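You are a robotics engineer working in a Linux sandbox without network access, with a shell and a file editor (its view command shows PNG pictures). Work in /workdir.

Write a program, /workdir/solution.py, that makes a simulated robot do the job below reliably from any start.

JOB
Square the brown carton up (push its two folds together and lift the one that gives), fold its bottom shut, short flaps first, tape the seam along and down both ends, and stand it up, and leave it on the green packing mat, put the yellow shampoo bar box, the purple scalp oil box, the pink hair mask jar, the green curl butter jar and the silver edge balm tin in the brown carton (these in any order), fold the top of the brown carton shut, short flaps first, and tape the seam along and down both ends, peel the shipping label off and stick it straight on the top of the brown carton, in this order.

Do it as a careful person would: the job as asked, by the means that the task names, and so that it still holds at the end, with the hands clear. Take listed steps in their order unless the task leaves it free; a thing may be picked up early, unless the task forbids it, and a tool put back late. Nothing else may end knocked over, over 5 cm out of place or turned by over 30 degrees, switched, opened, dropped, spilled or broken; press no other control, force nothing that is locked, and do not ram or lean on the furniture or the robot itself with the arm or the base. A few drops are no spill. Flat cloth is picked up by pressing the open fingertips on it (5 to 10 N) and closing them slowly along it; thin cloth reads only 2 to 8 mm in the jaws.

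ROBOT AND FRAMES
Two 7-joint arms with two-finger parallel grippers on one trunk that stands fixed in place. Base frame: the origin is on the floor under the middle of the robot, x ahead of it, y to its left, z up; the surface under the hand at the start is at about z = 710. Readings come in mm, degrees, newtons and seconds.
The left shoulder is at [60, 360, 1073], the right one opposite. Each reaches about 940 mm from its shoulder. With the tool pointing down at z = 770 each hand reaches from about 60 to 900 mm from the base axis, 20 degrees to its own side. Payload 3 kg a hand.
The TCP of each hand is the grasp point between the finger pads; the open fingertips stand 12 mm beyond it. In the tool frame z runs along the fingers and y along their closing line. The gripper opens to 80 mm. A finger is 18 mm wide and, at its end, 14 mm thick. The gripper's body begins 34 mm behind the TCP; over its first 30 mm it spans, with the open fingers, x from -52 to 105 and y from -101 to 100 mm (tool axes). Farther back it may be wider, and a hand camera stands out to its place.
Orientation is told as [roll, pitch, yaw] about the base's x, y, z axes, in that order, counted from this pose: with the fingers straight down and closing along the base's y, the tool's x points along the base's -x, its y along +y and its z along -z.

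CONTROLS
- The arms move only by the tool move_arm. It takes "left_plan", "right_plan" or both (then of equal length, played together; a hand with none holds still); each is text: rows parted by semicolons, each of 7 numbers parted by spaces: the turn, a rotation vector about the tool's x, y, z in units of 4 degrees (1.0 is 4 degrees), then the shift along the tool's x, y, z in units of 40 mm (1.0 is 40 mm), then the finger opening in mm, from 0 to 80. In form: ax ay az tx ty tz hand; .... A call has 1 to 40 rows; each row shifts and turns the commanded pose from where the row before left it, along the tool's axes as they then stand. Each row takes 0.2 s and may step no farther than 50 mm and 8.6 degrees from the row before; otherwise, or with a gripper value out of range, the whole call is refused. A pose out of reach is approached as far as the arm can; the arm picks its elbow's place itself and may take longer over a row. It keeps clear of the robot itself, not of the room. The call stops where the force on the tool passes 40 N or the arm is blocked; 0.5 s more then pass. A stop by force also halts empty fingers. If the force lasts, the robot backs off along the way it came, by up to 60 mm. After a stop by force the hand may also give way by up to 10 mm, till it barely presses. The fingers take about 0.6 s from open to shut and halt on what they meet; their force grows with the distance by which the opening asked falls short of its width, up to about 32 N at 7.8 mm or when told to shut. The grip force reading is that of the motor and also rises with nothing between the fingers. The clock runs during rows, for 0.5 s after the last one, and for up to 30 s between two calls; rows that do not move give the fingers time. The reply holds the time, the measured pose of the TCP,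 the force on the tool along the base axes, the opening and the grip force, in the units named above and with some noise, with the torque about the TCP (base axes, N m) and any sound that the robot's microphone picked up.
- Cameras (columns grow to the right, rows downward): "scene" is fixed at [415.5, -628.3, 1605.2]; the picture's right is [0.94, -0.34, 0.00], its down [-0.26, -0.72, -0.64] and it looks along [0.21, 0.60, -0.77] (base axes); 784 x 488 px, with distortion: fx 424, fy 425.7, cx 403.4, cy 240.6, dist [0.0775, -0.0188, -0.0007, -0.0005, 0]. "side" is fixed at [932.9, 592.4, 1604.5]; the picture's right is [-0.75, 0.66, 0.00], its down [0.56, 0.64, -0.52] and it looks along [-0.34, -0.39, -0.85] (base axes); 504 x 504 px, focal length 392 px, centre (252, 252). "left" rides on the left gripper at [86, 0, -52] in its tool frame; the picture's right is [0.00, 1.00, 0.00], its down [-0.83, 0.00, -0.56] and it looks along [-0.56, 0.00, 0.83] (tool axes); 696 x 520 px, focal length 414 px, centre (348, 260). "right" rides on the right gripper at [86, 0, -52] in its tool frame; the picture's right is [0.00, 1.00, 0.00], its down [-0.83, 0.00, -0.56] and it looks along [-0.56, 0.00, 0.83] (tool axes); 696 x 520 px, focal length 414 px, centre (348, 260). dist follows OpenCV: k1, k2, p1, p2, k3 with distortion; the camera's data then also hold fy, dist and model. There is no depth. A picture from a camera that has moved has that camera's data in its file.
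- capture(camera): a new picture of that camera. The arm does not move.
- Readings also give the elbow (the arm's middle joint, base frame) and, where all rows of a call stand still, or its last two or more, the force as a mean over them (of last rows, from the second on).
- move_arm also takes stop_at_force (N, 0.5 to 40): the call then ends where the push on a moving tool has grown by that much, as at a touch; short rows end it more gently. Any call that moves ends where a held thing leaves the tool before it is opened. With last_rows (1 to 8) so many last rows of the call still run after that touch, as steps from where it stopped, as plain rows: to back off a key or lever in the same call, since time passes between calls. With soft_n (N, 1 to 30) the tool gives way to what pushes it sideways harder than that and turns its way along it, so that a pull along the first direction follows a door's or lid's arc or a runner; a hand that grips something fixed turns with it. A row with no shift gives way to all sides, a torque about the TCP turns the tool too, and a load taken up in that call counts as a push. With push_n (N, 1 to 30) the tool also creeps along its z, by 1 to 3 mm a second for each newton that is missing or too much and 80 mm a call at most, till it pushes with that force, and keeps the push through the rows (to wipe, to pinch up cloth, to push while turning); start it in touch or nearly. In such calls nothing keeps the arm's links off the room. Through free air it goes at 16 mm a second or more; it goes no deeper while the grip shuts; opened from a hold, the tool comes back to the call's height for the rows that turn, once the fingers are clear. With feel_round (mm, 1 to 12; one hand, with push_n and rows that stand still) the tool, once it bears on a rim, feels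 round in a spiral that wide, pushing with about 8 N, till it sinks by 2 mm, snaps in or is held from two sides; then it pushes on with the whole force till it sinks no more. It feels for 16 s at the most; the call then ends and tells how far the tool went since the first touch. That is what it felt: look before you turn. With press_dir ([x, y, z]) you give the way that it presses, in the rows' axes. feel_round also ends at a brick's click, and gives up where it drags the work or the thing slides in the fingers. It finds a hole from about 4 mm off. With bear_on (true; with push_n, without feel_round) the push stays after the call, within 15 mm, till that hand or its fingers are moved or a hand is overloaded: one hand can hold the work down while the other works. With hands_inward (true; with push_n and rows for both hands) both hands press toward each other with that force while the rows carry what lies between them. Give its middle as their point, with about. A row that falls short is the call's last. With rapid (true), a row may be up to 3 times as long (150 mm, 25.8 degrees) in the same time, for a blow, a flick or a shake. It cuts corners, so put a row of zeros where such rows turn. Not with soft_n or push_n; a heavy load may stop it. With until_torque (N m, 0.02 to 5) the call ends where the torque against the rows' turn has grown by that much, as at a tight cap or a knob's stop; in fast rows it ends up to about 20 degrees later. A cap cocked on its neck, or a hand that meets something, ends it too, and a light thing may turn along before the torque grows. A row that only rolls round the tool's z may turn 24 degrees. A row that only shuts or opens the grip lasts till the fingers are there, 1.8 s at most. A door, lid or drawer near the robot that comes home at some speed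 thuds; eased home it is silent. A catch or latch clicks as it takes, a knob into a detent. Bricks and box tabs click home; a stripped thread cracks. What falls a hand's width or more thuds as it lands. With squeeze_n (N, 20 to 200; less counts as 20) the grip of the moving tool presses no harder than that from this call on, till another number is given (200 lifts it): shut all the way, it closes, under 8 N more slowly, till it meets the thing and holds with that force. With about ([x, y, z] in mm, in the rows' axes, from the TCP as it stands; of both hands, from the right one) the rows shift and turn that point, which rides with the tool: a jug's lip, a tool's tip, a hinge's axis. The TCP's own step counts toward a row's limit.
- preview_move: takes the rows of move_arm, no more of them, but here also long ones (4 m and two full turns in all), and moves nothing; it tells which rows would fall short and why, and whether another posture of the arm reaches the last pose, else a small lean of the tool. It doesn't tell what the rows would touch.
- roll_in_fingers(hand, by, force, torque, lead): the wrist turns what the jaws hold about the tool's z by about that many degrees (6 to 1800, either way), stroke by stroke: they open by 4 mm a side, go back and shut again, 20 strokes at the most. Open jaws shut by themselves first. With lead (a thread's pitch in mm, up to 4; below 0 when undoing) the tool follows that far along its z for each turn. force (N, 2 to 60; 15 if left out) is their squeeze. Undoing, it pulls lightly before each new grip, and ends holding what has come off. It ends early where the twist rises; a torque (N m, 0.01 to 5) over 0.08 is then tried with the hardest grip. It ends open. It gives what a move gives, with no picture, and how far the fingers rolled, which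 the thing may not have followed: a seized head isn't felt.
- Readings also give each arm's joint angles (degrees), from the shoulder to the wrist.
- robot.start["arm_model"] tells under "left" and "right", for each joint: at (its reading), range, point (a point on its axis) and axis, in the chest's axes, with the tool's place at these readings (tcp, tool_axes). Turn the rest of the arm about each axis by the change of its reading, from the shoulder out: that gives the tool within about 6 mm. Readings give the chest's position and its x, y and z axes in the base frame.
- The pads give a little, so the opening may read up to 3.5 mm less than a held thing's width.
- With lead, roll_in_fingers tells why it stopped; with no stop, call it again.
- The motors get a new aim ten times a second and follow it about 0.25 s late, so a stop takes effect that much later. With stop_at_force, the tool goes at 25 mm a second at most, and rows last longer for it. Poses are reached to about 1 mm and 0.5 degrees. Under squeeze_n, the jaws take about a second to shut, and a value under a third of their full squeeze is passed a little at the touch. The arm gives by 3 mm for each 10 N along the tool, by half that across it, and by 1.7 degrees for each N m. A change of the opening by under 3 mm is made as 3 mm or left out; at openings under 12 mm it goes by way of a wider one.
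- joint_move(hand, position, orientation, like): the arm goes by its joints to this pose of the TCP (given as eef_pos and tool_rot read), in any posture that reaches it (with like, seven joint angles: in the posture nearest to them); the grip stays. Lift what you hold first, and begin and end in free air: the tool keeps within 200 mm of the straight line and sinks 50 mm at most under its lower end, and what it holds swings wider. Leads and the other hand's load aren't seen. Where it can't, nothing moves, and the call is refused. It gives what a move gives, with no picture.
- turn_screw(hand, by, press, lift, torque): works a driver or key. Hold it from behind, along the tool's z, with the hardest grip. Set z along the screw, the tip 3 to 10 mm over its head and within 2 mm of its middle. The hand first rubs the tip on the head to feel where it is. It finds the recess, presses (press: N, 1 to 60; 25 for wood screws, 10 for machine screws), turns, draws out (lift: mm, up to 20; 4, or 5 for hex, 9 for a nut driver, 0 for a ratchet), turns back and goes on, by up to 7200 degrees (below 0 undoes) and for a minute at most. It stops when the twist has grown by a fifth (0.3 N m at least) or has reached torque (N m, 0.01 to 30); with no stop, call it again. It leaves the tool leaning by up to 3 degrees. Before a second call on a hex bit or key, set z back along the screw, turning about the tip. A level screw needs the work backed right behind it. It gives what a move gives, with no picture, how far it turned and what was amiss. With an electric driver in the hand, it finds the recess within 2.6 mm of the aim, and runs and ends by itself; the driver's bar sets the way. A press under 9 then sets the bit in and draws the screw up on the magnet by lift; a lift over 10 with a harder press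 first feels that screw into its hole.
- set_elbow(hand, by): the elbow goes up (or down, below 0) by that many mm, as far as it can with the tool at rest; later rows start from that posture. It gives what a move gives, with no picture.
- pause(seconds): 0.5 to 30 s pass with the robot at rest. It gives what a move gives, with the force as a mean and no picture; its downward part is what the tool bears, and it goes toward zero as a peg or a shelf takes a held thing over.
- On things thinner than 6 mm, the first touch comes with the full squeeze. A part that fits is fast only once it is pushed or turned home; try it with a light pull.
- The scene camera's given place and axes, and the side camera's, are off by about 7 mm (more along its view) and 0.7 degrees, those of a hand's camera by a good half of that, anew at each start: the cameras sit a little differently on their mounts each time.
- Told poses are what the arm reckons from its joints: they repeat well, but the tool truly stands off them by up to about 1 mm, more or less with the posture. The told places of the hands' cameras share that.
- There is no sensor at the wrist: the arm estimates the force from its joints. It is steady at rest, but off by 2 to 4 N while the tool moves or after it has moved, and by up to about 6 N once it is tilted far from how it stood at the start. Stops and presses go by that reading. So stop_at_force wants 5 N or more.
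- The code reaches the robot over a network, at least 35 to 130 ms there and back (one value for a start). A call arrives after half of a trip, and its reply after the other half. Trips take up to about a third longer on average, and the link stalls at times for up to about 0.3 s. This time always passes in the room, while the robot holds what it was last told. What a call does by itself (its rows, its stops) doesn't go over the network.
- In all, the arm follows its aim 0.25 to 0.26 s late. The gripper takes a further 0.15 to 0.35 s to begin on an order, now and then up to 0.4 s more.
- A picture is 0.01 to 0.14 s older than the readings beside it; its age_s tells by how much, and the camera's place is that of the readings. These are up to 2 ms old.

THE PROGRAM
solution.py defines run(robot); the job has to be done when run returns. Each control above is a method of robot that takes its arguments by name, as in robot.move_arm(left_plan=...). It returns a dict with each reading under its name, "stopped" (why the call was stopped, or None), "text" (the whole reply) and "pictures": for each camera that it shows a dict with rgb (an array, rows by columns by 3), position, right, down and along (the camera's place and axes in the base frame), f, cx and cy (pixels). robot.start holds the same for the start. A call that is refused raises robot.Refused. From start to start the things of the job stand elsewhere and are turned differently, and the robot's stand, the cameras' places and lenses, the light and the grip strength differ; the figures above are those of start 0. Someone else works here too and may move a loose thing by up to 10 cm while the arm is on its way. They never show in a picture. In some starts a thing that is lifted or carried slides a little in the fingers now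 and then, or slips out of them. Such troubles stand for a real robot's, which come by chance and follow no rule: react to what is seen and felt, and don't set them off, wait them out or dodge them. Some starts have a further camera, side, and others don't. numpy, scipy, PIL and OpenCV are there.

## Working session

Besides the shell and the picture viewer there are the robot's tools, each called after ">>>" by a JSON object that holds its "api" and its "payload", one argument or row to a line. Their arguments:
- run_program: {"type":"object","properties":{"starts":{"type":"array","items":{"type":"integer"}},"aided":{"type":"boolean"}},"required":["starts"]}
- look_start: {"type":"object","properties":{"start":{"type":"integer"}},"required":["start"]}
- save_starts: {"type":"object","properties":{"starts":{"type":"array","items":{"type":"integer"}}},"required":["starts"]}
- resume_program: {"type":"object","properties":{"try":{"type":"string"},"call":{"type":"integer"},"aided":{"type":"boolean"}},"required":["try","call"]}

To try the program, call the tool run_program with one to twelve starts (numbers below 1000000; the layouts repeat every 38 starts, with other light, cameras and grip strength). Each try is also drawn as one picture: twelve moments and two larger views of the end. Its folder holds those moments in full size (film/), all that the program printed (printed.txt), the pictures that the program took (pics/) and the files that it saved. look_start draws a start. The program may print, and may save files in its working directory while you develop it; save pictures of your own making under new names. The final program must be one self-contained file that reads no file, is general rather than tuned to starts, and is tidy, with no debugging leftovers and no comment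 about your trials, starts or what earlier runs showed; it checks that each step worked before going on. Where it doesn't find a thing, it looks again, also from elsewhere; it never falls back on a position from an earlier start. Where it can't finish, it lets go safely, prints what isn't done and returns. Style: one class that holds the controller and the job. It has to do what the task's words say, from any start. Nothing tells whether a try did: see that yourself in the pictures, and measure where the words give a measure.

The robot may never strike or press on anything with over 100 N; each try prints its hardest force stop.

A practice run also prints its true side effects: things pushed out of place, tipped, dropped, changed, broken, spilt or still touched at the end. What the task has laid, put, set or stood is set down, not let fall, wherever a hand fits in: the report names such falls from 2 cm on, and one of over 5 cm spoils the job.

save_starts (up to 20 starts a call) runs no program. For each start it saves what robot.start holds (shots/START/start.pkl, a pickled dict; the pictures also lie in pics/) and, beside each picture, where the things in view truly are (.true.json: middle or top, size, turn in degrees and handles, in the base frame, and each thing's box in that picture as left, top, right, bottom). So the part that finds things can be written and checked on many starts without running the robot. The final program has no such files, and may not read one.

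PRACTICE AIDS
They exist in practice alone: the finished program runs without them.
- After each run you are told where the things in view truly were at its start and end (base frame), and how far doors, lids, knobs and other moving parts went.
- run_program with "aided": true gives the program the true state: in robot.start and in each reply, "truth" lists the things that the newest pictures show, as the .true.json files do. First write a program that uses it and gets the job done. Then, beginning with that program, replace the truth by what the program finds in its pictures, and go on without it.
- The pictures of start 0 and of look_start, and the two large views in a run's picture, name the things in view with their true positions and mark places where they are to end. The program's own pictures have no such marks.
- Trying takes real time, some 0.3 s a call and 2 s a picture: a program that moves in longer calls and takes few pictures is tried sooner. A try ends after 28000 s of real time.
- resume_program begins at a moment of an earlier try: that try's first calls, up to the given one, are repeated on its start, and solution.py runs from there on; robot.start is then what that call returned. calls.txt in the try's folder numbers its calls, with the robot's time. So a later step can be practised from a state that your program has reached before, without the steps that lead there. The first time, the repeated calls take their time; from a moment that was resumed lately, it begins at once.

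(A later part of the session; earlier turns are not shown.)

```bash
cd /workdir && sed -n 1,420p src/c_job.py
```

```text
class Packer:
    """The arm controller and the packing job. A step that fails raises RuntimeError."""

    def __init__(self, robot):
        self.robot = robot
        self.now = robot.start
        self.aim = {h: self.tool(h) for h in HANDS}
        self.jaws = {h: 80.0 for h in HANDS}
        self.sounds = []
        self.way_back = {}
        self.mounts = {h: np.eye(4) for h in HANDS}
        self.mat_views, self.views = [], []
        self.mat = self.carton = self.shape = self.gun = self.gun_home = self.label = None
        self.skew = 0.0
        self.goods, self.sizes, self.packed, self.vacated = {}, dict(GOODS), [], []

    # ------------------------------------------------------------------ controller

    def tool(self, hand):
        roll, pitch, yaw = self.now[hand + '_tool_rot']
        return shift(*self.now[hand + '_eef_pos']) @ rz(yaw) @ ry(pitch) @ rx(roll) @ DOWN

    def force(self, hand):
        return np.array(self.now[hand + '_force'])

    def moment(self, hand):
        return np.array(self.now[hand + '_moment'])

    def opening(self, hand):
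        return self.now[hand + '_opening']

    def note(self, reply):
        self.now = {**self.now, **reply}
        for line in reply['text'].splitlines():
            if line.startswith('heard:'):
                self.sounds += line[6:].replace(',', ' ').split()

    def move(self, left=None, right=None, jaws=None, step=45.0, swing=8.0, rest=0, jolts=2, **options):
        """Take the hands in step through these poses. False if the motion was stopped or fell short."""
        paths = {h: [p] if isinstance(p, np.ndarray) else list(p) for h, p in zip(HANDS, (left, right)) if p is not None}
        self.jaws.update(jaws or {})
        for h in jaws or {}:
            paths.setdefault(h, [self.aim[h]])
        poses = {h: [self.aim[h]] for h in paths}
        for k in range(max(map(len, paths.values()))):
            legs = {h: (poses[h][-1], p[min(k, len(p) - 1)]) for h, p in paths.items()}
            rows = max(max(norm(a[:3, 3] - b[:3, 3]) / step, angle_between(a, b) / swing, 0.5) for a, b in legs.values())
            rows = int(np.ceil(rows))
            for h, (a, b) in legs.items():
                poses[h] += [blend(a, b, (i + 1) / rows) for i in range(rows)]
        for p in poses.values():
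            p += [p[-1]] * rest
            count = len(p) - 1
        for first in range(0, count, 40):
            last = min(first + 40, count)
            plans = {h + '_plan': '; '.join(self.row(p[i], p[i + 1], self.jaws[h]) for i in range(first, last))
                     for h, p in poses.items()}
            self.note(self.robot.move_arm(**plans, **options))
            arrived = True
            for h, p in poses.items():
                gap = norm(self.tool(h)[:3, 3] - p[last][:3, 3])
                lost = self.now['stopped'] or 'short' in self.now['text'] or gap > 12 + 0.6 * norm(self.force(h))
                close = gap < 8 and angle_between(self.tool(h), p[last]) < 6 and not self.now['stopped']
                if lost:
                    p[last] = self.tool(h)
                self.aim[h] = p[last]
                arrived = arrived and (close or not lost)
            jolt = re.search(r'row (\d+).*passed its limit', self.now['stopped'] or '')
            if jolt and jolts and step <= 12:
                # Meeting something hard stops even a slow move that is meant to touch it: go on at half the speed.
                remainder = {h: p[first + max(int(jolt.group(1)) - 1, 1):] for h, p in poses.items()}
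                return self.move(**remainder, step=step / 2, swing=swing / 2, jolts=jolts - 1, **options)
            if not arrived:
                return False
        return True

    @staticmethod
    def row(a, b, opening):
        d = inv(a) @ b
        values = np.r_[np.degrees(Rotation.from_matrix(d[:3, :3]).as_rotvec()) / 4, d[:3, 3] / 40, opening]
        return ' '.join('%.6f' % v for v in values)

    def go(self, left=None, right=None, **options):
        if not self.move(left, right, **options):
            raise RuntimeError('a hand did not get where it was sent (%s)' % (self.now['stopped'] or 'out of reach'))

    def pair(self, pose, values=None, opening=None, **options):
        """Both hands to pose(side), or through pose(side, value) for each value."""
        paths = [pose(s) if values is None else [pose(s, v) for v in values] for s in SIDES]
        self.go(*paths, jaws=None if opening is None else dict.fromkeys(HANDS, opening), **options)

    def wait(self, seconds):
        self.note(self.robot.pause(seconds=seconds))

    def bear_down(self, hand, pose, z, push, step=10):
        """Go to pose(z), then on up or down until the hand presses about this hard. Returns that z."""
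        free = self.force(hand)[2]
        self.go(**{hand: pose(z)}, step=step, rest=2)
        for _ in range(3):
            missing = push - (self.force(hand)[2] - free)
            if abs(missing) < 0.25 * push:
                return z
            z -= np.clip(0.3 * missing, -4, 4)
            self.go(**{hand: pose(z)}, step=4, rest=2)
        if self.force(hand)[2] - free < 0.4 * push:
            raise RuntimeError('the %s hand found nothing to press on' % hand)
        return z

    def lift(self, height, hands=HANDS):
        """Straight up, until the TCPs are at least this high."""
        low = {h: raised(self.aim[h], height - self.aim[h][2, 3]) for h in hands if self.aim[h][2, 3] < height - 2}
        if low:
            self.move(**low)

    def travel(self, left=None, right=None, **options):
        """Through free air to these poses. An arm that falls short, or whose elbow has drifted, goes on by its joints."""
        self.move(left, right, **options)
        for hand, T in zip(HANDS, (left, right)):
            joints = self.now[hand + '_joint angles']
            if T is None or (np.allclose(self.aim[hand], T) and max(abs(joints[0]), abs(joints[2])) < 50):
                continue
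            angles = Rotation.from_matrix((T @ DOWN)[:3, :3]).as_euler('xyz', degrees=True)
            try:
                self.note(self.robot.joint_move(hand=hand, position=T[:3, 3].tolist(), orientation=angles.tolist(), like=EASY_JOINTS))
                self.aim[hand] = self.tool(hand)
            except self.robot.Refused:
                pass

    def set_down(self, hand, depth):
        """Lower what the hand holds until something bears it."""
        self.move(**{hand: raised(self.aim[hand], -depth)}, step=4, stop_at_force=5)

    def holds(self, hand):
        return self.jaws[hand] == 0 and self.opening(hand) > 1.5

    def put_down(self, hand, above, grip):
        """By way of the poses above, set what the hand holds down in this grasp and let go of it."""
        self.way_back.pop(hand, None)
        self.go(**{hand: [*above, raised(grip, 22)]}, step=25)
        self.move(**{hand: raised(grip, -4)}, step=5, stop_at_force=5)
        self.go(jaws={hand: min(self.opening(hand) + 30, 80)}, rest=1)
        self.go(**{hand: [raised(grip, 45), above[-1]]})

    def draw_clear(self):
        """After trouble: put back or set down what the hands hold, open them and take them up."""
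        for hand in filter(self.holds, HANDS):
            if hand in self.way_back:
                self.lift(960, [hand])
                with contextlib.suppress(RuntimeError):
                    self.put_down(hand, *self.way_back[hand])
            if self.holds(hand):
                self.set_down(hand, self.aim[hand][2, 3] - TABLE)
        self.way_back.clear()
        self.move(jaws={h: max(self.jaws[h], min(self.opening(h) + 30, 80)) for h in HANDS}, rest=1)
        self.move(*[self.aim[h] @ shift(0, 0, -30) for h in HANDS], step=15)
        self.lift(990)

    def until(self, done, action, tries=3):
        """Do a step and check it. While it is not done, do it again."""
        trouble = 'it did not come out as it should'
        for _ in range(tries):
            try:
                action()
            except RuntimeError as error:
                trouble = error
                self.draw_clear()
            if done():
                return
        raise RuntimeError(trouble)

    @staticmethod
    def parking(side):
        return shift(480, side * 400, 1030) @ edgewise(side)

    def viewpoint(self, side, aside=0.0):
        """Beside the carton, with the camera on the line where it meets the mat."""
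        x, y = self.carton[:2, 3]
        return shift(min(x - 30, 640) + aside, y + side * 235, 1030) @ edgewise(side, 14)

    def step_back(self, aside=0.0):
        self.lift(990)
        self.travel(*[self.viewpoint(s, aside) for s in SIDES], jaws=dict.fromkeys(HANDS, 80), rest=1)

    def spot(self, kind):
        """Where the carton is worked on: on the mat, as near as both arms need it."""
        x, y = self.mat
        if kind == 'flat':
            return on_mat(min(x - 5, max(x - 45, 640), 690), y)
        if kind == 'tube':
            return on_mat(min(x - 10, max(x - 60, 630), 680), np.clip(60, y - 60, y + 60), 90)
        if kind == 'across':
            return on_mat(min(x - 10, max(x - 60, 650), 695), y - 60, 90)
        x, y = min(x - 10, max(x - 33, 640), 672), max(y - 80, min(y, -100))
        return on_mat(x, y, -np.clip(0.18 * (x - 640) + 0.035 * y, 0, 8.5))

    # ------------------------------------------------------------------ looking

    def picture(self, hand):
        view = read_picture(self.robot.capture(camera=hand)['pictures'][hand], hand)
        view.pose = view.told @ self.mounts[hand]
        return view

    def look_from(self, hand, pose):
        self.lift(pose[2, 3] - 60, [hand])
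        self.travel(**{hand: pose}, jaws={hand: 80}, rest=1)
        return self.picture(hand)

    def look_down(self, hand, spot):
        """A picture from over this spot, or from as near to that as the arm gets with ease."""
        shoulder = SHOULDER[:2] * [1, SIDES[HANDS.index(hand)]]
        out = np.asarray(spot) - [30, 0] - shoulder
        return self.look_from(hand, shift(*(shoulder + out * np.clip(norm(out), 330, 700) / norm(out)), 985) @ ry(16) @ DOWN)

    def tune_cameras(self, views):
        """Add these views to those in which the edges of the mat tell how the cameras sit on the hands."""
        self.mat_views += [(v, placed(self.carton, carton_parts(self.shape))) for v in views]
        for _ in range(2):
            sightings = [(v.hand, v.told, mat_edges(v, self.mat, parts)) for v, parts in self.mat_views]
            self.mat, self.mounts = calibrate(sightings, self.mat)
            for view, _ in self.mat_views:
                view.pose = view.told @ self.mounts[view.hand]

    def survey(self):
        """Find the mat, the flat carton, the label and the tape gun."""
        views = []
        for x in (470, 600):
            outer = [shift(x, y, 1090) @ ry(14) @ DOWN for y in (430, -370)]
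            for hand, y in zip(HANDS, (130, -30)):
                self.travel(*outer, rest=1)
                views += [self.picture(hand), self.look_from(hand, shift(x, y, 1090) @ ry(14) @ DOWN)]
            self.mat = find_mat(views)
            marks, self.carton = (0, None) if self.mat is None else find_flat(views, self.mat)
            if marks > 0.8:
                break
        if self.carton is None:
            raise RuntimeError('the mat is nowhere to be seen')
        self.shape = FLAT
        self.tune_cameras(views)
        self.carton = find_flat(views, self.mat)[1]
        self.travel(self.parking(1))
        self.see_gun()
        self.see_label()

    def see_carton(self, *shapes):
        """Find the carton from both sides, in the shape it had or in one of these. Returns the shape that fits best."""
        shapes = shapes or (self.shape,)
        for aside in (0, -70, 40):
            self.step_back(aside)
            self.views = [self.picture(h) for h in HANDS]
            near = [self.carton]
            far = [on_mat(*(self.mat + d), yaw_of(self.carton) + a) for d in ((0, 0), (-80, 90), (-80, -90)) for a in (0, 45, 90, -45)]
            for starts in (near, near + far):
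                fits = [(*fit_carton(self.views, self.mat, shape, starts), shape) for shape in shapes]
                misfit, place, skew, shape = min(fits, key=lambda fit: fit[0])
                if misfit < (0.045 if starts is near else 0.075):
                    self.carton, self.skew, self.shape = place, skew, shape
                    if len(self.mat_views) < 16:
                        self.tune_cameras(self.views)
                        _, self.carton, self.skew = fit_carton(self.views, self.mat, shape, [place])
                    if shape != FLAT:
                        self.carton = facing(self.carton, 45 if shape != LYING else 0)
                    return shape
        raise RuntimeError('the carton is not to be seen as it should be')

    def flaps_are(self, shape, before):
        """Whether both of the flaps in which these shapes differ, and which face the cameras, lie as in the first."""
        self.see_carton(shape, before)
        axis = int(abs(wrap(yaw_of(self.carton), 180)) < 45)
        marks = [[flutes(self.views, self.carton, self.skew, s[0], axis, side, s[1 + axis]) for s in (shape, before)] for side in SIDES]
        self.shape = shape if all(1.2 * now > was for now, was in marks) else before
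        return self.shape == shape

    def seek(self, hand, name, find, last, spots, least=1):
        """Look at a thing from above, and from other sides if that leaves doubt. If it is not where it was, try these spots."""
        for spot in ([] if last is None else [last[:2, 3]]) + spots:
            views = [self.look_down(hand, spot)]
            found = [find(views, spot)]
            if found[0][0] < 0.3:
                continue
            middle = found[0][1][:2, 3]
            if norm(middle - spot) > 60:
                views, found = [], []
            for aside in ((0, 0), (-20, 70), (-60, -50))[len(views):]:
                if len(views) >= least and found[-1][0] > 0.78:
                    break
                views.append(self.look_down(hand, middle + aside))
                found.append(find(views, middle))
            best = max(found[least - 1:], key=lambda f: f[0])
            if best[0] > 0.58:
                return best[1:]
        raise RuntimeError('the %s is nowhere to be seen' % name)

    def beside_mat(self, side, *distances):
        return [np.array([x, self.mat[1] + side * d]) for d in distances for x in (650, 480, 800)]

    def see_gun(self):
        self.gun, = self.seek('right', 'tape gun', find_gun, self.gun, self.beside_mat(-1, 300, 480, 100), 1 + (self.gun is not None))

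    def see_label(self):
        self.label, = self.seek('right', 'label', lambda views, spot: find_label(views[-1], spot), self.label, self.beside_mat(-1, 450, 300))

    def see_good(self, name):
        """Find this one of the goods, and note the others that show beside it."""
        def find(views, spot):
            found = {n: find_good(views[-1], n, spot) for n in GOODS if n not in self.packed}
            for n, (score, place, size) in found.items():
                if score > 0.7:
                    self.goods[n], self.sizes[n] = place, size
            return found[name]

        place, self.sizes[name] = self.seek('left', name, find, self.goods.get(name), self.beside_mat(1, 330, 150, 520))
        self.goods[name] = raised(place, (MAT - TABLE) * (np.abs(place[:2, 3] - self.mat) < MAT_HALF).all())

    # ------------------------------------------------------------------ erecting

    def plan_drag(self, end):
        """Where the two hands press on the flat carton: over the mat if they can, and within easy reach."""
        carry = end @ inv(self.carton)
        stroke = yaw_of(carry)
        tips = np.array([(x, y, 0) for x in (-28, 28) for y in (-100, 100)])
        best, most = None, -np.inf
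        for x, y, skew in itertools.product(range(-60, 61, 15), range(-120, 121, 15), (0, -15, 15, -30, 30)):
            start = on_mat(*apply(self.carton, [x, y, 0])[:2], skew - stroke / 2)
            if np.any(np.abs(apply(inv(self.carton) @ start, tips)[:, :2]) > FLAT_HALF - 6):
                continue
            on = (MAT_HALF - np.abs(apply(start, tips)[:, :2] - self.mat)).min()
            reach = [norm(apply(T, [0, side * 92, 0])[:2] - SHOULDER[:2] * [1, side]) for T in (start, carry @ start) for side in SIDES]
            score = min(on, 5) - 0.05 * np.hypot(x, y) - 0.15 * abs(skew) - max(max(reach) - 745, 0) - max(400 - min(reach), 0)
            if score > most:
                best, most = start, score
        return best, carry @ best

    def align_flat(self):
        """Drag the flat carton, pressed by both hands, until its folds lie left and right and its bottom faces us."""
        def press(side, frame, height):
            return frame @ shift(0, side * 92, height + 12) @ edgewise(side, 4)

        goal = self.spot('flat')
        for _ in range(8):
            self.see_carton(FLAT)
            self.carton = max((self.carton @ rz(a) for a in (0, 180)), key=lambda T: flat_marks(self.views, T))
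            error, away = wrap(-yaw_of(self.carton)), norm(self.carton[:2, 3] - goal[:2, 3])
            if abs(error) < 6 and away < 18:
                return
            target = goal @ rz(error / np.ceil(max(abs(error), 1) / 62) - error)
            start, end = self.plan_drag(target)
            self.pair(lambda s: press(s, start, 60), opening=30)
            self.pair(lambda s: press(s, start, 16), step=20)
            self.pair(lambda s: press(s, start, 7), step=4, rest=2)
            heights = {s: 7 + np.clip((self.force(h)[2] - 14) * 0.3, -4, 4) for s, h in zip(SIDES, HANDS)}
            self.pair(lambda s, t: press(s, blend(start, end, t), heights[s]), np.linspace(0, 1, 7), step=12, swing=4)
            self.pair(lambda s: press(s, end, 60), step=25)
            self.carton = target
        raise RuntimeError('the flat carton would not come into line')

    def square_up(self):
        """Push the folds together, lift the right one, and lean the tube past square so that it springs back to square."""
        base = self.carton @ shift(0, WIDE, 0)

        def tip(side, y, z, tilt=0.0, up=0.0):
            return base @ shift(0, y, z) @ rx(-side * tilt) @ shift(0, side * 9, 12 - up) @ edgewise(side)

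        def folds(side, push, rise=0.0):
            # Both hands lean left, so that they bear on the long walls and the short walls are free to swing out.
            return tip(1, LONG - push, 1.5, 8) if side > 0 else tip(-1, -LONG - 2 * WIDE + push + rise / 28, 1 + rise, -8)

        def creases(side, row):
            angle, rock, push, tilts = row[0], row[1], row[2], row[3:]
            gap = BOARD * sind(min(angle, 90)) - push
            foot = -LONG - (108 if push < 0 else np.interp(angle, [32, 130], [0, 108]))
            if side > 0:
                return tip(1, foot + 2 * LONG * cosd(rock) + gap, BOARD + 2 * LONG * sind(rock), tilts[0], 3 + min(rock, 4))
            return tip(-1, foot - 2 * WIDE * cosd(angle - rock) - gap, BOARD + 2 * WIDE * sind(angle - rock), tilts[1], 3)

        self.pair(lambda s: raised(folds(s, -9), 35), opening=40)
        self.pair(lambda s: folds(s, -8), step=10)
        self.pair(lambda s: folds(s, 4), step=2)
        self.pair(lambda s, v: folds(s, *v), [(7, 28), (14, 28)], step=4, rest=1)
        self.pair(creases, [(15, 0, 7, 4, -5), (22, 0, 3, 0, 0), (32, 0, 1, 0, 0)], step=6, rest=1)
        if norm(self.tool('left')[:3, 3] - self.tool('right')[:3, 3]) > 373:
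            self.pair(lambda s, v: folds(s, *v), [(4, 28), (4, 0), (-9, 0)], step=6)
            raise RuntimeError('the folds did not give')
        self.pair(creases, [(45, 6, 1, 5, 0), (60, 15, 1, 10, 0), (75, 25, 0, 15, 0), (90, 35, 0, 20, 0), (100, 40, 0, 24, 0),
                            (110, 45, 0, 28, 0), (120, 50, 0, 32, 0), (130, 55, 0, 36, 10), (134, 57, 0, 38, 14)], step=8)
        self.wait(4)
        self.pair(creases, [(125, 50, -1, 36, 5), (115, 42, -1, 34, 0), (108, 34, -1, 34, 0), (102, 26, -1, 34, 0),
                            (97, 18, -2, 34, 0), (93, 11, -3, 34, 0), (90, 6, -4, 34, 0)], step=9)
        self.go(shift(0, 8, 4) @ self.aim['left'], shift(0, -15, 8) @ self.aim['right'], step=5)
        self.go(shift(0, 20, 80) @ self.aim['left'], shift(0, -50, 40) @ self.aim['right'])
        self.carton = base @ shift(0, -123, 0)

    def pinch_flap(self, hand):
        self.go(jaws={hand: 0}, rest=2)
        if not 1.5 < self.opening(hand) < 8:
            raise RuntimeError('the %s hand missed the flap' % hand)

    def stand_bottom_up(self):
        """Take the lying tube by its upper bottom flap and stand it on its top flaps."""
        middle = self.carton @ shift(0, 0, WIDE + BOARD)
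        grip = shift(-108, -4, WIDE + BOARD / 2) @ rz(20) @ ry(-90) @ rz(-90) @ DOWN
        goal = self.spot('tube')
        self.go(middle @ shift(-50, 0, 80) @ grip, self.parking(-1), jaws={'left': 50})
        self.go([middle @ shift(-50, 0, 0) @ grip, middle @ grip], step=20)
        self.pinch_flap('left')
        path = []
        for angle, height in ((0, 90), (15, 125), (30, 150), (45, 158), (60, 160), (75, 152), (90, 137)):
            frame = blend(middle, goal @ rz(-90), angle / 90)
            frame[2, 3] = MAT + height
            path.append(frame @ ry(angle) @ grip)
        self.go(path, step=20, swing=5)
        self.set_down('left', 18)
        self.go(jaws={'left': 40}, rest=1)
        self.go([raised(self.aim['left'], 40), shift(-50, 20, 60) @ self.aim['left']])
        self.carton = goal

    def erect(self):
        if self.shape == FLAT:
            self.align_flat()
            self.square_up()
```

```bash
cd /workdir && sed -n 420,950p src/c_job.py | head -290
```

```text
            self.square_up()
        else:
            self.stand_bottom_up()

    def fold_shorts(self):
        """Crease both short flaps as far in as they go, so that they stay down."""
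        end = self.shape[0]
        frame = self.carton @ rz(-90) @ shift(0, 0, CREASE[end] - 4)
        deepest = {1: 158, -1: 158} if end == 'bottom' else {1: 108, -1: 135}
        angles = [0, 15, 30, 50, 70, 84, 90] + list(np.linspace(100, deepest[-1], 7))
        self.pair(lambda s: raised(short_push(frame, s, -12, 14), 90), opening=80)
        self.pair(lambda s: short_push(frame, s, -12, 14), step=25)
        self.pair(lambda s, a: short_push(frame, s, min(a, deepest[s])), angles, step=12)
        self.wait(4 if end == 'bottom' else 15)
        self.pair(lambda s, a: short_push(frame, s, min(a, deepest[s])), angles[-2:1:-1], step=15)
        self.pair(lambda s: raised(short_push(frame, s, 30), 80))

    def pinch_longs(self, spread):
        """Each hand takes one long flap. Returns the frame of the creases."""
        self.carton = facing(self.carton, 135)
        frame = self.carton @ shift(0, 0, CREASE[self.shape[0]])
        self.pair(lambda s: long_pinch(frame, -s, 130, spread), opening=50)
        self.pair(lambda s: long_pinch(frame, -s, 62, spread), step=25)
        self.go(jaws=dict.fromkeys(HANDS, 0), rest=1)
        if not all(1.5 < self.opening(h) < 8 for h in HANDS):
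            raise RuntimeError('the hands missed the long flaps')

    def swivel(self, kind, spreads):
        """Slide and turn the carton, held by both long flaps, to this spot on the mat."""
        goal, height = facing(self.spot(kind), 135), CREASE[self.shape[0]]
        self.pair(lambda s, t: long_pinch(raised(blend(self.carton, goal, t), height), -s, 62, np.interp(t, [0, 1], spreads)),
                  np.linspace(0, 1, 13)[1:])
        self.carton = goal

    def let_go_of_longs(self):
        self.go(jaws=dict.fromkeys(HANDS, 44))
        self.go(*[self.aim[h] @ shift(0, 0, -70) for h in HANDS])

    def stands(self, kind):
        goal = self.spot(kind)
        return apart(self.carton, goal) < 35 and abs(wrap(yaw_of(self.carton) - yaw_of(goal), 180)) < 14

    def bring_to(self, kind):
        """Turn the open carton to this spot, unless it stands there."""
        def carry():
            self.pinch_longs(spread)
            self.swivel(kind, (spread, 0.0))
            self.let_go_of_longs()

        spread = 8.0 * (self.shape[2] < 0)
        if not self.stands(kind):
            self.until(lambda: self.see_carton() and self.stands(kind), carry)

    def fold_longs(self):
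        """Crease the long flaps down onto the short ones. They spring back to a roof."""
        end = self.shape[0]
        frame = self.carton @ shift(0, 0, CREASE[end])
        angles = [-10, 0, 10, 20, 30, 45, 60, 75, 85, 92, 98]

        def push(side, angle, gap=0.0):
            if end == 'bottom':
                return outer_face(frame, side, WIDE, angle, 52 - angle / 12, 25, gap)
            return outer_face(frame, side, WIDE, angle, 62 - angle / 8, 25, gap, -35)

        def hold(z):
            return frame @ shift(-7, 33, z) @ rx(-12) @ shift(0, 0, 12) @ edgewise(1)

        if end == 'bottom':
            self.pair(lambda s: raised(push(s, -10, 12), 70), opening=80)
            self.pair(lambda s: push(s, -10, 12))
            self.pair(push, angles[:5], step=12)
            if max(norm(self.force(h)) for h in HANDS) > 22:
                raise RuntimeError('the long flaps jam on the short ones')
            self.pair(push, angles[5:], step=12)
        else:
            # Over the goods the short flaps do not stay flat, so one hand holds them until a long flap covers them.
            self.go(hold(110), raised(push(-1, -15, 15), 70), jaws=dict.fromkeys(HANDS, 80))
            self.go(hold(50), push(-1, -15, 15))
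            self.go(hold(-11), step=12)
            self.go(right=[push(-1, a) for a in angles], step=12)
            self.go([hold(30), hold(110), raised(push(1, -15, 15), 70), push(1, -15, 15)])
            self.go([push(1, a) for a in angles], step=12)
        self.wait(4)
        self.go(*[[push(s, a) for a in (90, 75, 60, 45)] + [raised(push(s, 40), 60)] for s in SIDES], step=15)

    # ------------------------------------------------------------------ taping

    def gun_grip(self, place, share=1.0):
        """The grasp on the handle, tilted left as far as the hand needs to stay over the label feeder, or a share of that."""
        def tilted(tilt):
            return place @ GUN_HANDLE @ rx(-tilt) @ inv(GUN_HANDLE) @ GUN_GRIP @ ry(1)

        for tilt in range(0, 21, 2):
            body = apply(inv(self.label) @ tilted(tilt), [(x, y, -34) for x in (-20, 20) for y in range(-101, 0, 10)])
            if not np.any((np.abs(body[:, :2] - FEEDER_MIDDLE) < 68).all(1) & (body[:, 2] < 2)):
                break
        return tilted(tilt * share)

    def take_gun(self):
        """The place that it is first taken from is its home, to which it goes back even if it slips from the hand."""
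        def grab():
            self.see_gun()
            grip = self.gun_grip(self.gun)
            self.go(right=grip @ shift(0, 0, -70), jaws={'right': 50})
            self.go(right=grip, step=20)
            self.go(jaws={'right': 0}, rest=4)
            if not self.holds('right'):
                raise RuntimeError('the hand missed the tape gun')
            if self.gun_home is None:
                self.gun_home = self.gun
            home = self.gun_grip(self.gun_home, 0.7)
            self.way_back['right'] = [shift(-30, 0, 160) @ home], home
            self.go(right=raised(grip, 40), step=15)
            if not 19 < self.opening('right') < 25:
                raise RuntimeError('the tape gun lies askew in the hand')

        self.until(lambda: self.holds('right'), grab)

    def put_gun_back(self):
        self.put_down('right', *self.way_back['right'])

    def gun_is_home(self):
        self.see_gun()
        return apart(self.gun, self.gun_home) < 30 and angle_between(self.gun, self.gun_home) < 15

    def tidy_gun(self):
        if not self.gun_is_home():
            self.until(self.gun_is_home, lambda: (self.take_gun(), self.put_gun_back()))
        self.gun_home = None

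    def tape_seam(self):
        """Run the gun up the far wall, along the seam and down the near wall, then tip it to cut the tape."""
        seam = self.carton @ shift(0, 0, CREASE[self.shape[0]]) @ rz(180)
        roller = GUN_ROLLER.copy()
        tail = -45
        last = [-135, tail, 0]

        def gun(u, z, lean=0.0):
            return seam @ shift(u, 0, z) @ GUN_UPRIGHT @ rz(lean) @ shift(*-roller) @ GUN_GRIP

        def roll(*way, step=8, rest=0):
            last[:len(way[-1])] = way[-1]
            self.go(right=[gun(*w) for w in way], step=step, swing=3, rest=rest)
            if not 19 < self.opening('right') < 27:
                raise RuntimeError('the tape gun has shifted in the hand')

        def dab(z):
            """A steady push on the far wall would only twist the gun in the jaws; a quick one makes the tape take hold."""
            rips = self.sounds.count('rip')
            for u, up in ((-107, 0), (-103, 4)):
                roll((-125, z + up), step=25)
                roll((u, z + up), step=25)
                roll((-125, z + up), step=25)
                if self.sounds.count('rip') > rips:
                    return

        def press_near(z):
            return seam @ shift(89, 0, z) @ ry(25) @ shift(-9, 0, 12) @ rz(180) @ DOWN

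        def press_far(z, aside=0.0):
            return seam @ rz(180) @ shift(35, 20 + aside, z) @ rx(-25) @ shift(0, -9, 12) @ edgewise(1)

        self.take_gun()
        self.go(press_near(80), raised(self.gun @ GUN_GRIP, 190), jaws={'left': 36}, step=30)
        self.bear_down('left', press_near, -3, 19, step=12)
        try:
            self.go(right=[shift(0, -220, 0) @ gun(-135, 0), gun(-135, tail + 5)], step=25)
            self.sounds.clear()
            for z in (tail, -30, -12):
                dab(z)
            roll((-122, 18), (-96, 18), step=15, rest=2)
            free = self.force('right')[2]
            for _ in range(3):
                roll((-94, 10), step=4, rest=2)
                missing = 9 - (self.force('right')[2] - free)
                roller[0] -= np.clip(missing / 2.2, -5, 5)
                if abs(missing) < 3:
                    break
            roll((-60, 9.5), (0, 9.5))
            self.go([press_near(40), shift(0, 200, 60) @ press_near(40), press_far(70, 170)], step=25, jaws={'left': 36})
            roll((30, 9.5, 10), (60, 9.5, 22), (90, 9.5, 35))
            self.go(press_far(40), jaws={'left': 80}, step=30)
            self.bear_down('left', press_far, -3, 17)
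            roll((104, 9.5, 44), (115, 8, 50), (124, 2, 62), (126, -6, 78))
            roll((114, -6, 78), (109, -38, 78), step=4)
            self.sounds.clear()
            for lean in (48, 44, 40, 36):
                roll((113, -40, lean))
                if 'snap' in self.sounds:
                    break
        finally:
            u, z, lean = last
            if abs(u) > LONG and z < 9:
                self.move(right=[gun(np.sign(u) * 135, z + 2, min(lean, 48)), gun(np.sign(u) * 145, z + 20, min(lean, 48))], step=8, swing=3)
            up = [raised(self.aim['left'], 63), shift(0, 200, 123) @ self.aim['left']]
            self.move(up, [raised(self.aim['right'], 50), shift(30, -190, 0) @ gun(np.clip(u * 1.2, -130, 130), 30, min(lean, 20))], step=25)
        self.put_gun_back()

    def seam_is_taped(self):
        """Look at the seam from before and from behind the carton: the tape has to run along it and down both ends."""
        end = self.shape[0]
        roof, shut = (end, 90, 52), (end, 90, 90)
        self.see_carton(shut, roof)
        top = self.carton @ shift(0, 0, CREASE[end])
        hand = HANDS[int(top[1, 3] < 0)]
        views, tails = list(self.views), []
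        for frame, pose in ((top @ rz(180), shift(-100, 0, 100) @ ry(8)), (top, shift(-144, 0, 135) @ ry(-11))):
            views.append(self.look_from(hand, frame @ pose @ DOWN))
            tails += list(tape_shows(views[-1], frame @ shift(-LONG - BOARD, 0, 0) @ ry(90), (10, 30)))
            self.step_back()
        seam = np.any([tape_shows(v, raised(top, BOARD), range(-95, 96, 19)) for v in views], 0)
        self.shape = shut if seam.mean() > 0.5 else roof
        return seam.all() and all(tails)

    def tape(self):
        self.until(self.seam_is_taped, self.tape_seam)
        self.tidy_gun()

    # ------------------------------------------------------------------ standing it up

    def stand_upright(self):
        """Tip the carton onto the left fingers, take its upper top flap with the right, and turn it over."""
        base = self.carton
        outer, height = WIDE + BOARD, CREASE['bottom'] + BOARD / 2

        def tipped(angle):
            return base @ shift(0, outer - 1.5, 0) @ rx(-angle) @ shift(0, 1.5 - outer, 0)

        def against(angle, point, normal, R):
            body = inv(base) @ tipped(angle)
            return base @ touch(apply(body, point), body[:3, :3] @ normal, R)

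        def press(angle, gap):
            return against(angle, [0, outer - 16, height + gap], [0, 0, 1], edgewise(1, 22))

        def push(angle, gap=0.0):
            return against(angle, [0, -outer - gap, 162], [0, -1, 0], edgewise(-1, 45))

        def catch(angle, gap=0.0):
            if angle <= 50:
                return against(angle, [0, outer + gap, height - 22], [0, 1, 0], edgewise(1, 45))
            edge = apply(inv(base) @ tipped(angle), [0, outer, height])
            return base @ shift(*edge) @ edgewise(1, 45) @ shift(9, 0, 10)

        self.go(press(0, 50), raised(push(0, 40), 100), jaws=dict.fromkeys(HANDS, 80))
        self.go(press(0, 5), push(0, 10), step=25)
        free = self.force('left')[2]
        self.go(press(0, -1.5), push(0, 1), step=4, rest=2)
        gap = -1.5 + np.clip((self.force('left')[2] - free - 5) * 0.3, -3, 3)
        angles = (0, 5, 10, 15, 20)
        self.go([press(a, gap) for a in angles], [push(a, 1 - a / 20) for a in angles], step=6)
        self.go([press(20, 40), shift(0, 130, 0) @ press(20, 40), shift(0, 40, 20) @ catch(41), catch(41)], step=25)
        self.go(right=[push(a) for a in (26, 32, 36, 39)], step=6)
        self.go(right=push(39, 50), step=20)
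        self.go([catch(a) for a in (45, 50, 55, 60)], step=6)

        crease = shift(0, -WIDE - BOARD / 2, FLAP)
        grip = crease @ shift(0, 0, -61) @ ry(20) @ rx(180) @ DOWN
        held = tipped(60) @ crease @ rx(-22) @ inv(crease)
        self.go(right=[shift(0, -60, 90) @ held @ grip, held @ grip @ shift(0, 0, -60)], step=25)
        self.go(right=held @ grip, step=15)
        self.pinch_flap('right')
        self.go([shift(0, 45, 45) @ catch(60), shift(0, 110, 200) @ catch(60)], raised(self.aim['right'], 10), step=25)
        goal = self.spot('across')
        start, end = apply(held, [0, 0, 114]), goal[:3, 3] + [0, 0, 80]
        path = []
        for t in np.linspace(0, 1, 7)[1:]:
            place = start * (1 - t) + end * t + [0, 0, 55 * sind(180 * t)]
            path.append(shift(*place) @ rz(yaw_of(base) * (1 - t) + 90 * t) @ rx(-82 - 98 * t) @ shift(0, 0, -114) @ grip)
        self.go(self.parking(1), path[0], step=30)
        self.go(right=path[1:], step=20, swing=5)
        self.set_down('right', 25)
        self.go(jaws={'right': 40}, rest=1)
        self.go(right=raised(self.aim['right'], 100))
        self.carton = goal

    # ------------------------------------------------------------------ filling

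    def spread_longs(self):
        """Bend the long top flaps a little outward. The carton is turned for that, and back."""
        self.pinch_longs(0.0)
        self.swivel('along', (0.0, 0.0))
        frame = self.carton @ shift(0, 0, CREASE['top'])
        self.pair(lambda s, a: long_pinch(frame, -s, 62, a), (12, 24, 35), step=10, swing=4)
        self.wait(3)
        self.pair(lambda s, a: long_pinch(frame, -s, 62, a), (24, 12), step=10, swing=4)
        self.shape = SPREAD
        self.swivel('across', (12.0, 3.0))
        self.let_go_of_longs()
```

```bash
cd /workdir && sed -n 710,950p src/c_job.py; cat src/y_run.py src/z_dev.py
```

```text
    def bend_shorts_out(self):
        """Lay the short top flaps flat outside, so that the hand gets down to the floor of the carton."""
        frame = self.carton @ rz(-90) @ shift(0, 0, CREASE['top'] - 2)
        angles = [0, 15, 30, 45, 60, 75, 90, 100, 110, 120, 130, 140]
        self.pair(lambda s: raised(inner_face(frame, s, 0, 15), 100), opening=80)
        self.pair(lambda s: inner_face(frame, s, 0, 10), step=25)
        self.pair(lambda s, a: inner_face(frame, s, a), angles, step=12)
        self.wait(3)
        self.pair(lambda s, a: inner_face(frame, s, a), [125, 110, 95, 80, 65], step=15)

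    def room(self, name, grip):
        """How far the left arm in this grasp stays from the carton, the other goods and what stands behind the mat."""
        balls = arm_spheres(grip)
        if balls is None or arm_spheres(self.over(grip)) is None:
            return -np.inf
        boxes = [(self.carton @ shift(0, 0, 90), [LONG + 5, WIDE + 22, 90]),
                 (self.carton @ shift(0, 0, 106), [LONG + FLAP + 4, WIDE + 4, 12]),
                 (shift(self.mat[0] + 200, self.mat[1] - 115, TABLE) @ ry(36) @ shift(100, 0, 160), [100, 215, 170])]
        boxes += [(raised(T, -self.sizes[n][2] / 2), np.array(self.sizes[n]) / 2 * (1 if 'box' in n else [0.9, 0.9, 1]))
                  for n, T in self.goods.items() if n != name]
        return min([clearance(balls, *box) for box in boxes] + [(balls[:, 2] - balls[:, 3]).min() - TABLE + 12])

    def plan_pick(self, name, place, leans=(LEAN, 0, 22, 30, 38, -13, -22, -30), tilts=(0, -12, 12, -22, 22)):
        """The score, yaw, lean and tilt of the best grasp: one with room, and like the one that loading needs."""
        length, width, _ = self.sizes[name]
        yaws = np.arange(-360, 361, 180) + yaw_of(place) if length > width else np.arange(-240, 121, 15)
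        plans = [(-np.inf, 0, LEAN, 0)]
        for yaw, lean, tilt in itertools.product(filter(lambda a: wrist_allows(place, a), yaws), leans, tilts):
            room = self.room(name, grasp(place, yaw, lean, tilt))
            score = min(room, 20) + min(room - 8, 0) - 0.35 * abs(lean - LEAN) - 0.6 * abs(tilt) - 0.02 * abs(yaw)
            plans.append((score, yaw, lean, tilt))
        return max(plans)

    @staticmethod
    def over(grip):
        """A pose well above a grasp, drawn in toward the shoulder where the arm is stretched."""
        away = grip[:2, 3] - SHOULDER[:2]
        return shift(*(-away / norm(away) * np.clip(norm(away) - 760, 0, 60)), 200) @ grip

    def carry_pose(self, yaw):
        return shift(min(self.carton[0, 3] - 40, 600), self.carton[1, 3] + 290, 985) @ rz(yaw) @ DOWN

    def pick(self, name):
        """Take one of the goods with the left hand and lift it. Returns the yaw, lean and tilt of the grasp."""
        self.see_good(name)
        score, *pose = self.plan_pick(name, self.goods[name])
        if score == -np.inf:
            raise RuntimeError('the %s is out of reach' % name)
        grip = grasp(self.goods[name], *pose)
        self.go([self.carry_pose(pose[0] / 2), self.over(grip), raised(grip, 45)], jaws={'left': 80})
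        self.go(grip, step=15)
        self.go(jaws={'left': 0}, rest=1)
        if abs(self.opening('left') - self.sizes[name][1] + 1.5) > 5:
            raise RuntimeError('the hand missed the %s' % name)
        self.way_back['left'] = [self.carry_pose(pose[0] / 2), self.over(grip)], grip
        self.go([raised(grip, 45), self.over(grip)])
        return pose

    def set_nearer(self, name, yaw, lean, tilt):
        """Put a thing that could only be taken askew down on a free spot, for a better grasp."""
        def merit(plan):
            place, turned = plan
            return min(self.room(name, grasp(place, turned, lean, tilt)), self.plan_pick(name, place, [LEAN], [0])[0])

        spots = [(self.mat[0] + x, self.mat[1] + 172, MAT) for x in range(-115, 60, 35)] + self.vacated
        spots = [raised(shift(*p), self.sizes[name][2]) for p in spots]
        plans = [(p @ rz(a), a) for p in spots for a in range(-195, 121, 15) if wrist_allows(p, a)]
        place, turned = max(plans, key=merit)
        grip = grasp(place, turned, lean, tilt)
        self.put_down('left', [self.carry_pose((yaw + turned) / 2), self.over(grip)], grip)
        self.go(self.carry_pose(turned / 2))
        self.goods[name] = place

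    def load(self, name):
        """Take one of the goods and set it down in its place in the carton."""
        yaw, lean, tilt = self.pick(name)
        if abs(lean - LEAN) > 18 or tilt:
            self.set_nearer(name, yaw, lean, tilt)
            yaw = self.pick(name)[0]
        along, tilt, lowest = SLOTS[name]
        _, width, height = self.sizes[name]

        def slot(z):
            return self.carton @ rz(-90) @ shift(7, along, z - MAT) @ rx(tilt) @ ry(LEAN) @ DOWN

        self.go([self.carry_pose(yaw / 2), slot(970), slot(860)])
        self.go(slot(lowest + 35 + height - GOODS[name][2]), step=15)
        self.move(slot(lowest), step=5, stop_at_force=6)
        if not self.holds('left') or self.aim['left'][2, 3] > MAT + CREASE['top']:
            raise RuntimeError('the %s did not go into the carton' % name)
        self.go(jaws={'left': width + 8}, rest=1)
        self.note_packed(name)
        self.go([slot(830), slot(970)], step=25)

    def note_packed(self, name):
        place = self.goods.pop(name)
        self.vacated.append((*place[:2, 3], place[2, 3] - self.sizes[name][2]))
        self.packed.append(name)

    def is_packed(self, name):
        """Whether this thing was let go in the carton, or else has slipped from the hand and shows in it."""
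        self.see_carton()
        if name in self.goods:
            view = self.look_from('left', self.carton @ rz(-90) @ shift(20, 0, 270) @ ry(22) @ DOWN)
            score, place, _ = max((find_good(view, name, self.carton[:2, 3], 130, MAT + z) for z in (6, 40)), key=lambda f: f[0])
            if score > 0.55 and (np.abs(apply(inv(self.carton), place[:3, 3])[:2]) < [LONG, WIDE]).all():
                self.note_packed(name)
            self.step_back()
        return name in self.packed

    def fill(self):
        self.until(lambda: self.see_carton() == SPREAD, self.spread_longs)
        self.bring_to('across')
        self.until(lambda: self.flaps_are(OPEN_WIDE, SPREAD), self.bend_shorts_out)
        for name in GOODS:
            if name not in self.goods:
                self.see_good(name)
        for name in SLOTS:
            self.until(lambda: self.is_packed(name), lambda: self.load(name), 4)

    def raise_shorts(self):
        """Get under the short flaps, which lie flat outside, and bring them upright."""
        frame = self.carton @ rz(-90) @ shift(0, 0, CREASE['top'] - 4)

        def under(side, angle, gap=0.0, out=0.0, up=0.0):
            return outer_face(frame @ shift(0, side * out, up), side, LONG, angle, 64, np.interp(angle, [-60, 20], [35, 25]), gap)

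        self.pair(lambda s: under(s, -88, 4, 28, 150), opening=80)
        self.pair(lambda s, out: under(s, -88, 4, out), [28, 0], step=25)
        self.pair(under, [-80, -65, -50, -35, -15, 0, 15, 30, 45], step=10)
        self.wait(3)
        self.pair(lambda s, v: under(s, *v), [(25,), (5,), (-15, 10), (-15, 10, 20, 90)], step=20)

    # ------------------------------------------------------------------ label

    def stick_label(self):
        """Peel the label by its overhanging end, lay it along the right half of the top, and press it on."""
        self.see_label()
        feed = self.label
        steep = np.interp(norm(feed[:2, 3] - SHOULDER[:2] * [1, -1]), [420, 500], [67, 55])

        def lower_tip(frame, x, z, opening=0.0, tilt=steep):
            return frame @ shift(x, 0, z) @ ry(tilt - 90) @ shift(opening / 2, 0, 12) @ edgewise(-1)

        top = self.carton @ shift(-3, -33, CREASE['top'] + 2)

        def dab(x, z):
            return top @ shift(x + 3, 0, z) @ rz(-15) @ rx(-30) @ shift(0, 9, 12) @ edgewise(1)

        self.go(self.parking(1), lower_tip(feed, -68, 100, 40), jaws={'left': 8, 'right': 40})
        self.go(right=lower_tip(feed, -68, 20, 40), step=25)
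        self.go(right=[lower_tip(feed, x, z, 40) for x, z in ((-68, -16), (-47, -16), (-43, 4), (-35, 23))], step=8)
        for opening in (20, 0):
            self.go(right=lower_tip(feed, -35, 23, opening), jaws={'right': opening}, step=4, rest=1)
        self.go(right=[lower_tip(feed, x, z) for x, z in ((-20, 50), (0, 80), (0, 170))], step=10)
        self.go(right=[lower_tip(top, -5, 150, 0, 50), lower_tip(top, -2, 100, 0, 45)], step=25)
        self.go(right=[lower_tip(top, x, z, 0, 45) for x, z in ((-2, 84), (-22, 60), (-33, 36), (-37, 20))], step=5)
        # The glue holds on to the lower finger, so the other hand keeps the label down while that finger draws out.
        self.go([shift(30, 150, 40) @ dab(40, 20), dab(40, 20), dab(40, 6)], step=30)
        self.bear_down('left', lambda z: dab(40, z), -2, 9, step=2)
        self.go(right=lower_tip(top, -37, 20, 16, 45), jaws={'right': 16}, step=4, rest=2)
        self.go(right=[lower_tip(top, x, z, 16, 45) for x, z in ((-55, 19), (-70, 21))], step=6)
        self.move(right=[top @ shift(0, y, z) @ inv(top) @ self.aim['right'] for y, z in ((-60, 25), (-200, 170))])
        for x in (0, -38):
            self.go([raised(self.aim['left'], 14), dab(x, 12), dab(x, 5)], step=20)
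            self.bear_down('left', lambda z: dab(x, z), -2, 9, step=2)
        self.go([dab(-38, 30), shift(0, 150, 130) @ dab(0, 30)])

    def label_is_on(self):
        """Whether the label lies on the top, along the seam."""
        self.see_carton()
        top = self.carton @ shift(0, 0, CREASE['top'] + BOARD)
        view = self.look_down('right', top[:2, 3])
        fits = [fit_label(view, top @ shift(x, y, 0)) for x in (-15, 0, 15) for y in (-40, -25)]
        steps, place = max(fits, key=lambda fit: fit[0].sum())
        self.step_back()
        return np.sort(steps)[1] > 0.15 and abs(wrap(yaw_of(place) - yaw_of(top), 90)) < 10

    def is_on_mat(self):
        corners = apply(self.carton, rectangle((-LONG - BOARD, LONG + BOARD), (-WIDE - BOARD, WIDE + BOARD)))
        return (np.abs(corners[:, :2] - self.mat) < MAT_HALF).all()

    def push_onto_mat(self):
        """A carton that was drawn over the near edge of the mat, to be within reach, is pushed back."""
        goal = on_mat(self.mat[0] - 22, self.carton[1, 3])

        def push(frame, gap=0.0):
            return frame @ shift(-LONG - BOARD - 9 - gap, 0, CREASE['top'] - 12) @ DOWN

        self.go(right=raised(push(self.carton, 15), 90), jaws={'right': 80})
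        self.go(right=push(self.carton, 15), step=20)
        self.go(right=[push(blend(self.carton, goal, t)) for t in (0, 0.5, 1)], step=6, swing=2)
        self.go(right=[push(goal, 20), raised(push(goal, 20), 90)], step=20)
        self.carton = goal

    # ------------------------------------------------------------------ the job

    def stand_up(self):
        self.until(lambda: self.see_carton(FLAT, LYING, TUBE) == TUBE, self.erect, 6)

    def fold_bottom(self):
        self.bring_to('tube')
        self.until(lambda: self.flaps_are(BOTTOM_SHORTS, TUBE), self.fold_shorts)
        self.bring_to('along')
        self.until(lambda: self.flaps_are(BOTTOM_ROOF, BOTTOM_SHORTS), self.fold_longs)

    def turn_upright(self):
        def is_upright():
            self.see_carton(UPRIGHT, BOTTOM_SHUT)
            self.shape = UPRIGHT if abs(yaw_of(self.carton)) > 45 else BOTTOM_SHUT
            return self.shape == UPRIGHT

        self.until(is_upright, self.stand_upright)

    def fold_top(self):
        self.until(lambda: self.flaps_are(SPREAD, OPEN_WIDE), self.raise_shorts)
        self.until(lambda: self.flaps_are(TOP_SHORTS, SPREAD), self.fold_shorts)
        self.bring_to('along')
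        self.until(lambda: self.flaps_are(TOP_ROOF, TOP_SHORTS), self.fold_longs)

    def put_label_on(self):
        self.until(self.label_is_on, self.stick_label)

    def leave_on_mat(self):
        if not self.is_on_mat():
            self.until(lambda: self.see_carton() and self.is_on_mat(), self.push_onto_mat)

    def run(self):
        steps = [('find the things', self.survey), ('square the carton up', self.stand_up), ('fold the bottom', self.fold_bottom),
                 ('tape the bottom', self.tape), ('stand the carton up', self.turn_upright), ('put the goods in', self.fill),
                 ('fold the top', self.fold_top), ('tape the top', self.tape), ('stick the label on', self.put_label_on),
                 ('leave the carton on the mat', self.leave_on_mat)]
        while steps:
            try:
                steps[0][1]()
            except (RuntimeError, self.robot.Refused) as trouble:
                self.draw_clear()
                print('Stopped, as %s. Not done: %s.' % (trouble, ', '.join(name for name, _ in steps)))
                return
            steps.pop(0)
        print('The carton is packed, taped and labelled.')


def run(robot):
    Packer(robot).run()

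import pickle, sys, traceback
NAMES = {'silver tin': 'silver edge balm tin', 'yellow box': 'yellow shampoo bar box', 'pink jar': 'pink hair mask jar', 'purple box': 'purple scalp oil box', 'green jar': 'green curl butter jar'}
def r1(v, n=0): return str(np.round(np.asarray(v, float), n).tolist() if n else np.round(np.asarray(v, float)).astype(int).tolist()).replace(' ', '')
class Aided(Packer):
    """logs only; truth (if any) is never used for control"""
    count = 0
    def __init__(s, robot):
        super().__init__(robot); s.logf = open('log.txt', 'w'); s.known = {}; s.fresh = {}; s.calls = 0; s.learn()
    def log(s, *a): print(*a, file=s.logf, flush=True)
    def learn(s, reply=None):
        s.fresh = {t['name']: t for t in (reply or s.now).get('truth') or []}
        for n, t in s.fresh.items():
            if n in s.known and 'carton' not in n and 'gun' not in n and 'centre' in t and t['centre'][2] < 750 and s.known[n]['centre'][2] < 750 and norm(np.subtract(t['centre'], s.known[n]['centre'])) > 5:
                s.log('MOVED', n, r1(s.known[n]['centre']), r1(t['centre']), t.get('tilt'))
        s.known.update(s.fresh)
    def state(s):
        d = s.fresh; c = d.get('brown carton'); g = d.get('red tape gun')
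        o = ['C%s y%.0f t%.0f' % (r1(c['centre']), c['yaw'], c['tilt'])] if c else []
        o += sorted(''.join(w[0] for w in n.split()[2:]) + '=%.0f' % t['now'] for n, t in d.items() if 'now' in t and abs(t['now']) > 1.5 and n[13:] not in ('back wall',))
        if g and g['centre'][2] > 741: o.append('G%s t%.0f' % (r1(g['centre']), g['tilt']))
        g = d.get('shipping label')
        if g and abs(g['centre'][2] - 785) > 1: o.append('LAB%s y%.0f t%.0f' % (r1(g['centre']), g['yaw'], g['tilt']))
        return ' '.join(o)
    def where(s):
        f = sys._getframe(2)
        while f.f_code.co_name in ('move', 'go', 'pair', 'roll', '<lambda>', 'wait', 'note', 'lift', 'travel', '<listcomp>', 'look_from', 'look_down', 'picture'): f = f.f_back
        return '%s:%d' % (f.f_code.co_name, f.f_lineno)
    def note(s, reply):
        super().note(reply); s.learn(); s.calls += 1
        extra = [l for l in reply['text'].split('\n') if not l.startswith(('left_', 'right_', 'time', 'chest', 'left joints', 'right joints', 'stops so', 'pict', 'truth'))]
        s.log('%4.0f #%d %-18s' % (reply['time_s'], s.calls, s.where()), ' | '.join('%s F%s M%s o%.1f' % (r1(reply[h + '_eef_pos']), r1(s.force(h)), r1(s.moment(h)[1], 2), s.opening(h)) for h in HANDS), s.state(), ' '.join(extra)[:200])
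        if reply['stopped'] and 'as much as was asked' not in reply['text'] or 'short' in reply['text']:
            s.log('      q', r1(reply['left_joint angles']), r1(reply['right_joint angles']))
    def shot(s, cam, tag):
        r = s.robot.capture(camera=cam); s.learn(r); p = r['pictures'][cam]; s.calls += 1
        s.count += 1; name = '%03d_%s_%s' % (s.count, tag.replace('_', '-').replace(' ', '-'), cam)
        cv2.imwrite(name + '.png', np.asarray(p['rgb'])[:, :, ::-1])
        pickle.dump({'pic': {k: p[k] for k in p if k != 'rgb'}, 'truth': r.get('truth'), 'tool': {h: s.tool(h) for h in HANDS}, 'guess': s.carton, 'shape': s.shape, 'mat': s.mat, 'mounts': s.mounts,
                     'state': {k: v for k, v in vars(s).items() if k in ('mat', 'mounts', 'carton', 'shape', 'skew', 'gun', 'gun_home', 'label', 'goods', 'sizes', 'packed', 'vacated')}, 'call': s.calls}, open(name + '.pkl', 'wb'))
        return p
    def picture(s, hand):
        view = read_picture(s.shot(hand, s.where().split(':')[0]), hand); view.pose = view.told @ s.mounts[hand]
        return view
    def see_carton(s, *shapes):
        old = s.carton; r = super().see_carton(*shapes)
        s.log('LOOK %d' % s.count, s.shape, r1(s.carton[:2, 3]), '%.1f' % yaw_of(s.carton), 'skew %.0f' % s.skew, 'off', r1((s.carton - old)[:2, 3]), '%.0f' % wrap(yaw_of(s.carton) - yaw_of(old), 180), s.state())
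        return r
    def seek(s, hand, name, *a):
        n0 = s.count; r = super().seek(hand, name, *a); t = s.known.get({'tape gun': 'red tape gun', 'label': 'shipping label'}.get(name) or NAMES[name])
        s.log('SEEK %d' % s.count, name, s.count - n0, r1(r[0][:3, 3]), '%.0f' % yaw_of(r[0]), 'tilt %.0f' % np.degrees(np.arccos(min(r[0][2, 2], 1))), r[1:], 'err %s' % r1(r[0][:2, 3] - t['centre'][:2], 1) if t else '')
        return r
    def until(s, done, action, tries=3):
        def act():
            try: action()
            except RuntimeError as e:
                at = [(f.name, f.lineno) for f in traceback.extract_tb(e.__traceback__)[1:] if f.name not in ('<lambda>', 'go', 'pair', 'until', 'act')][:3]
                s.log('TROUBLE', e, at); print('%.0f' % s.now['time_s'], str(e)[:110].replace('a hand did not get where it was sent', ''), at[-1]); raise
        def check():
            ok = done()
            if not ok and done.__name__ not in ('<lambda>',) or not ok and action.__name__ not in ('erect', '<lambda>', 'grab'): s.log('UNDONE', action.__name__); print('%.0f' % s.now['time_s'], 'undone', action.__name__)
            return ok
        super().until(check, act, tries)
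    def survey(s):
        super().survey(); t = s.known.get('green packing mat')
        s.log('MAT', r1(s.mat, 1), t and t['top'])
def run(robot):
    b = Aided(robot); b.run()
    b.log('END', r1(b.mat, 1), [r1(M[:3, 3], 1) for M in b.mounts.values()])
    b.shot('scene', 'end')
```

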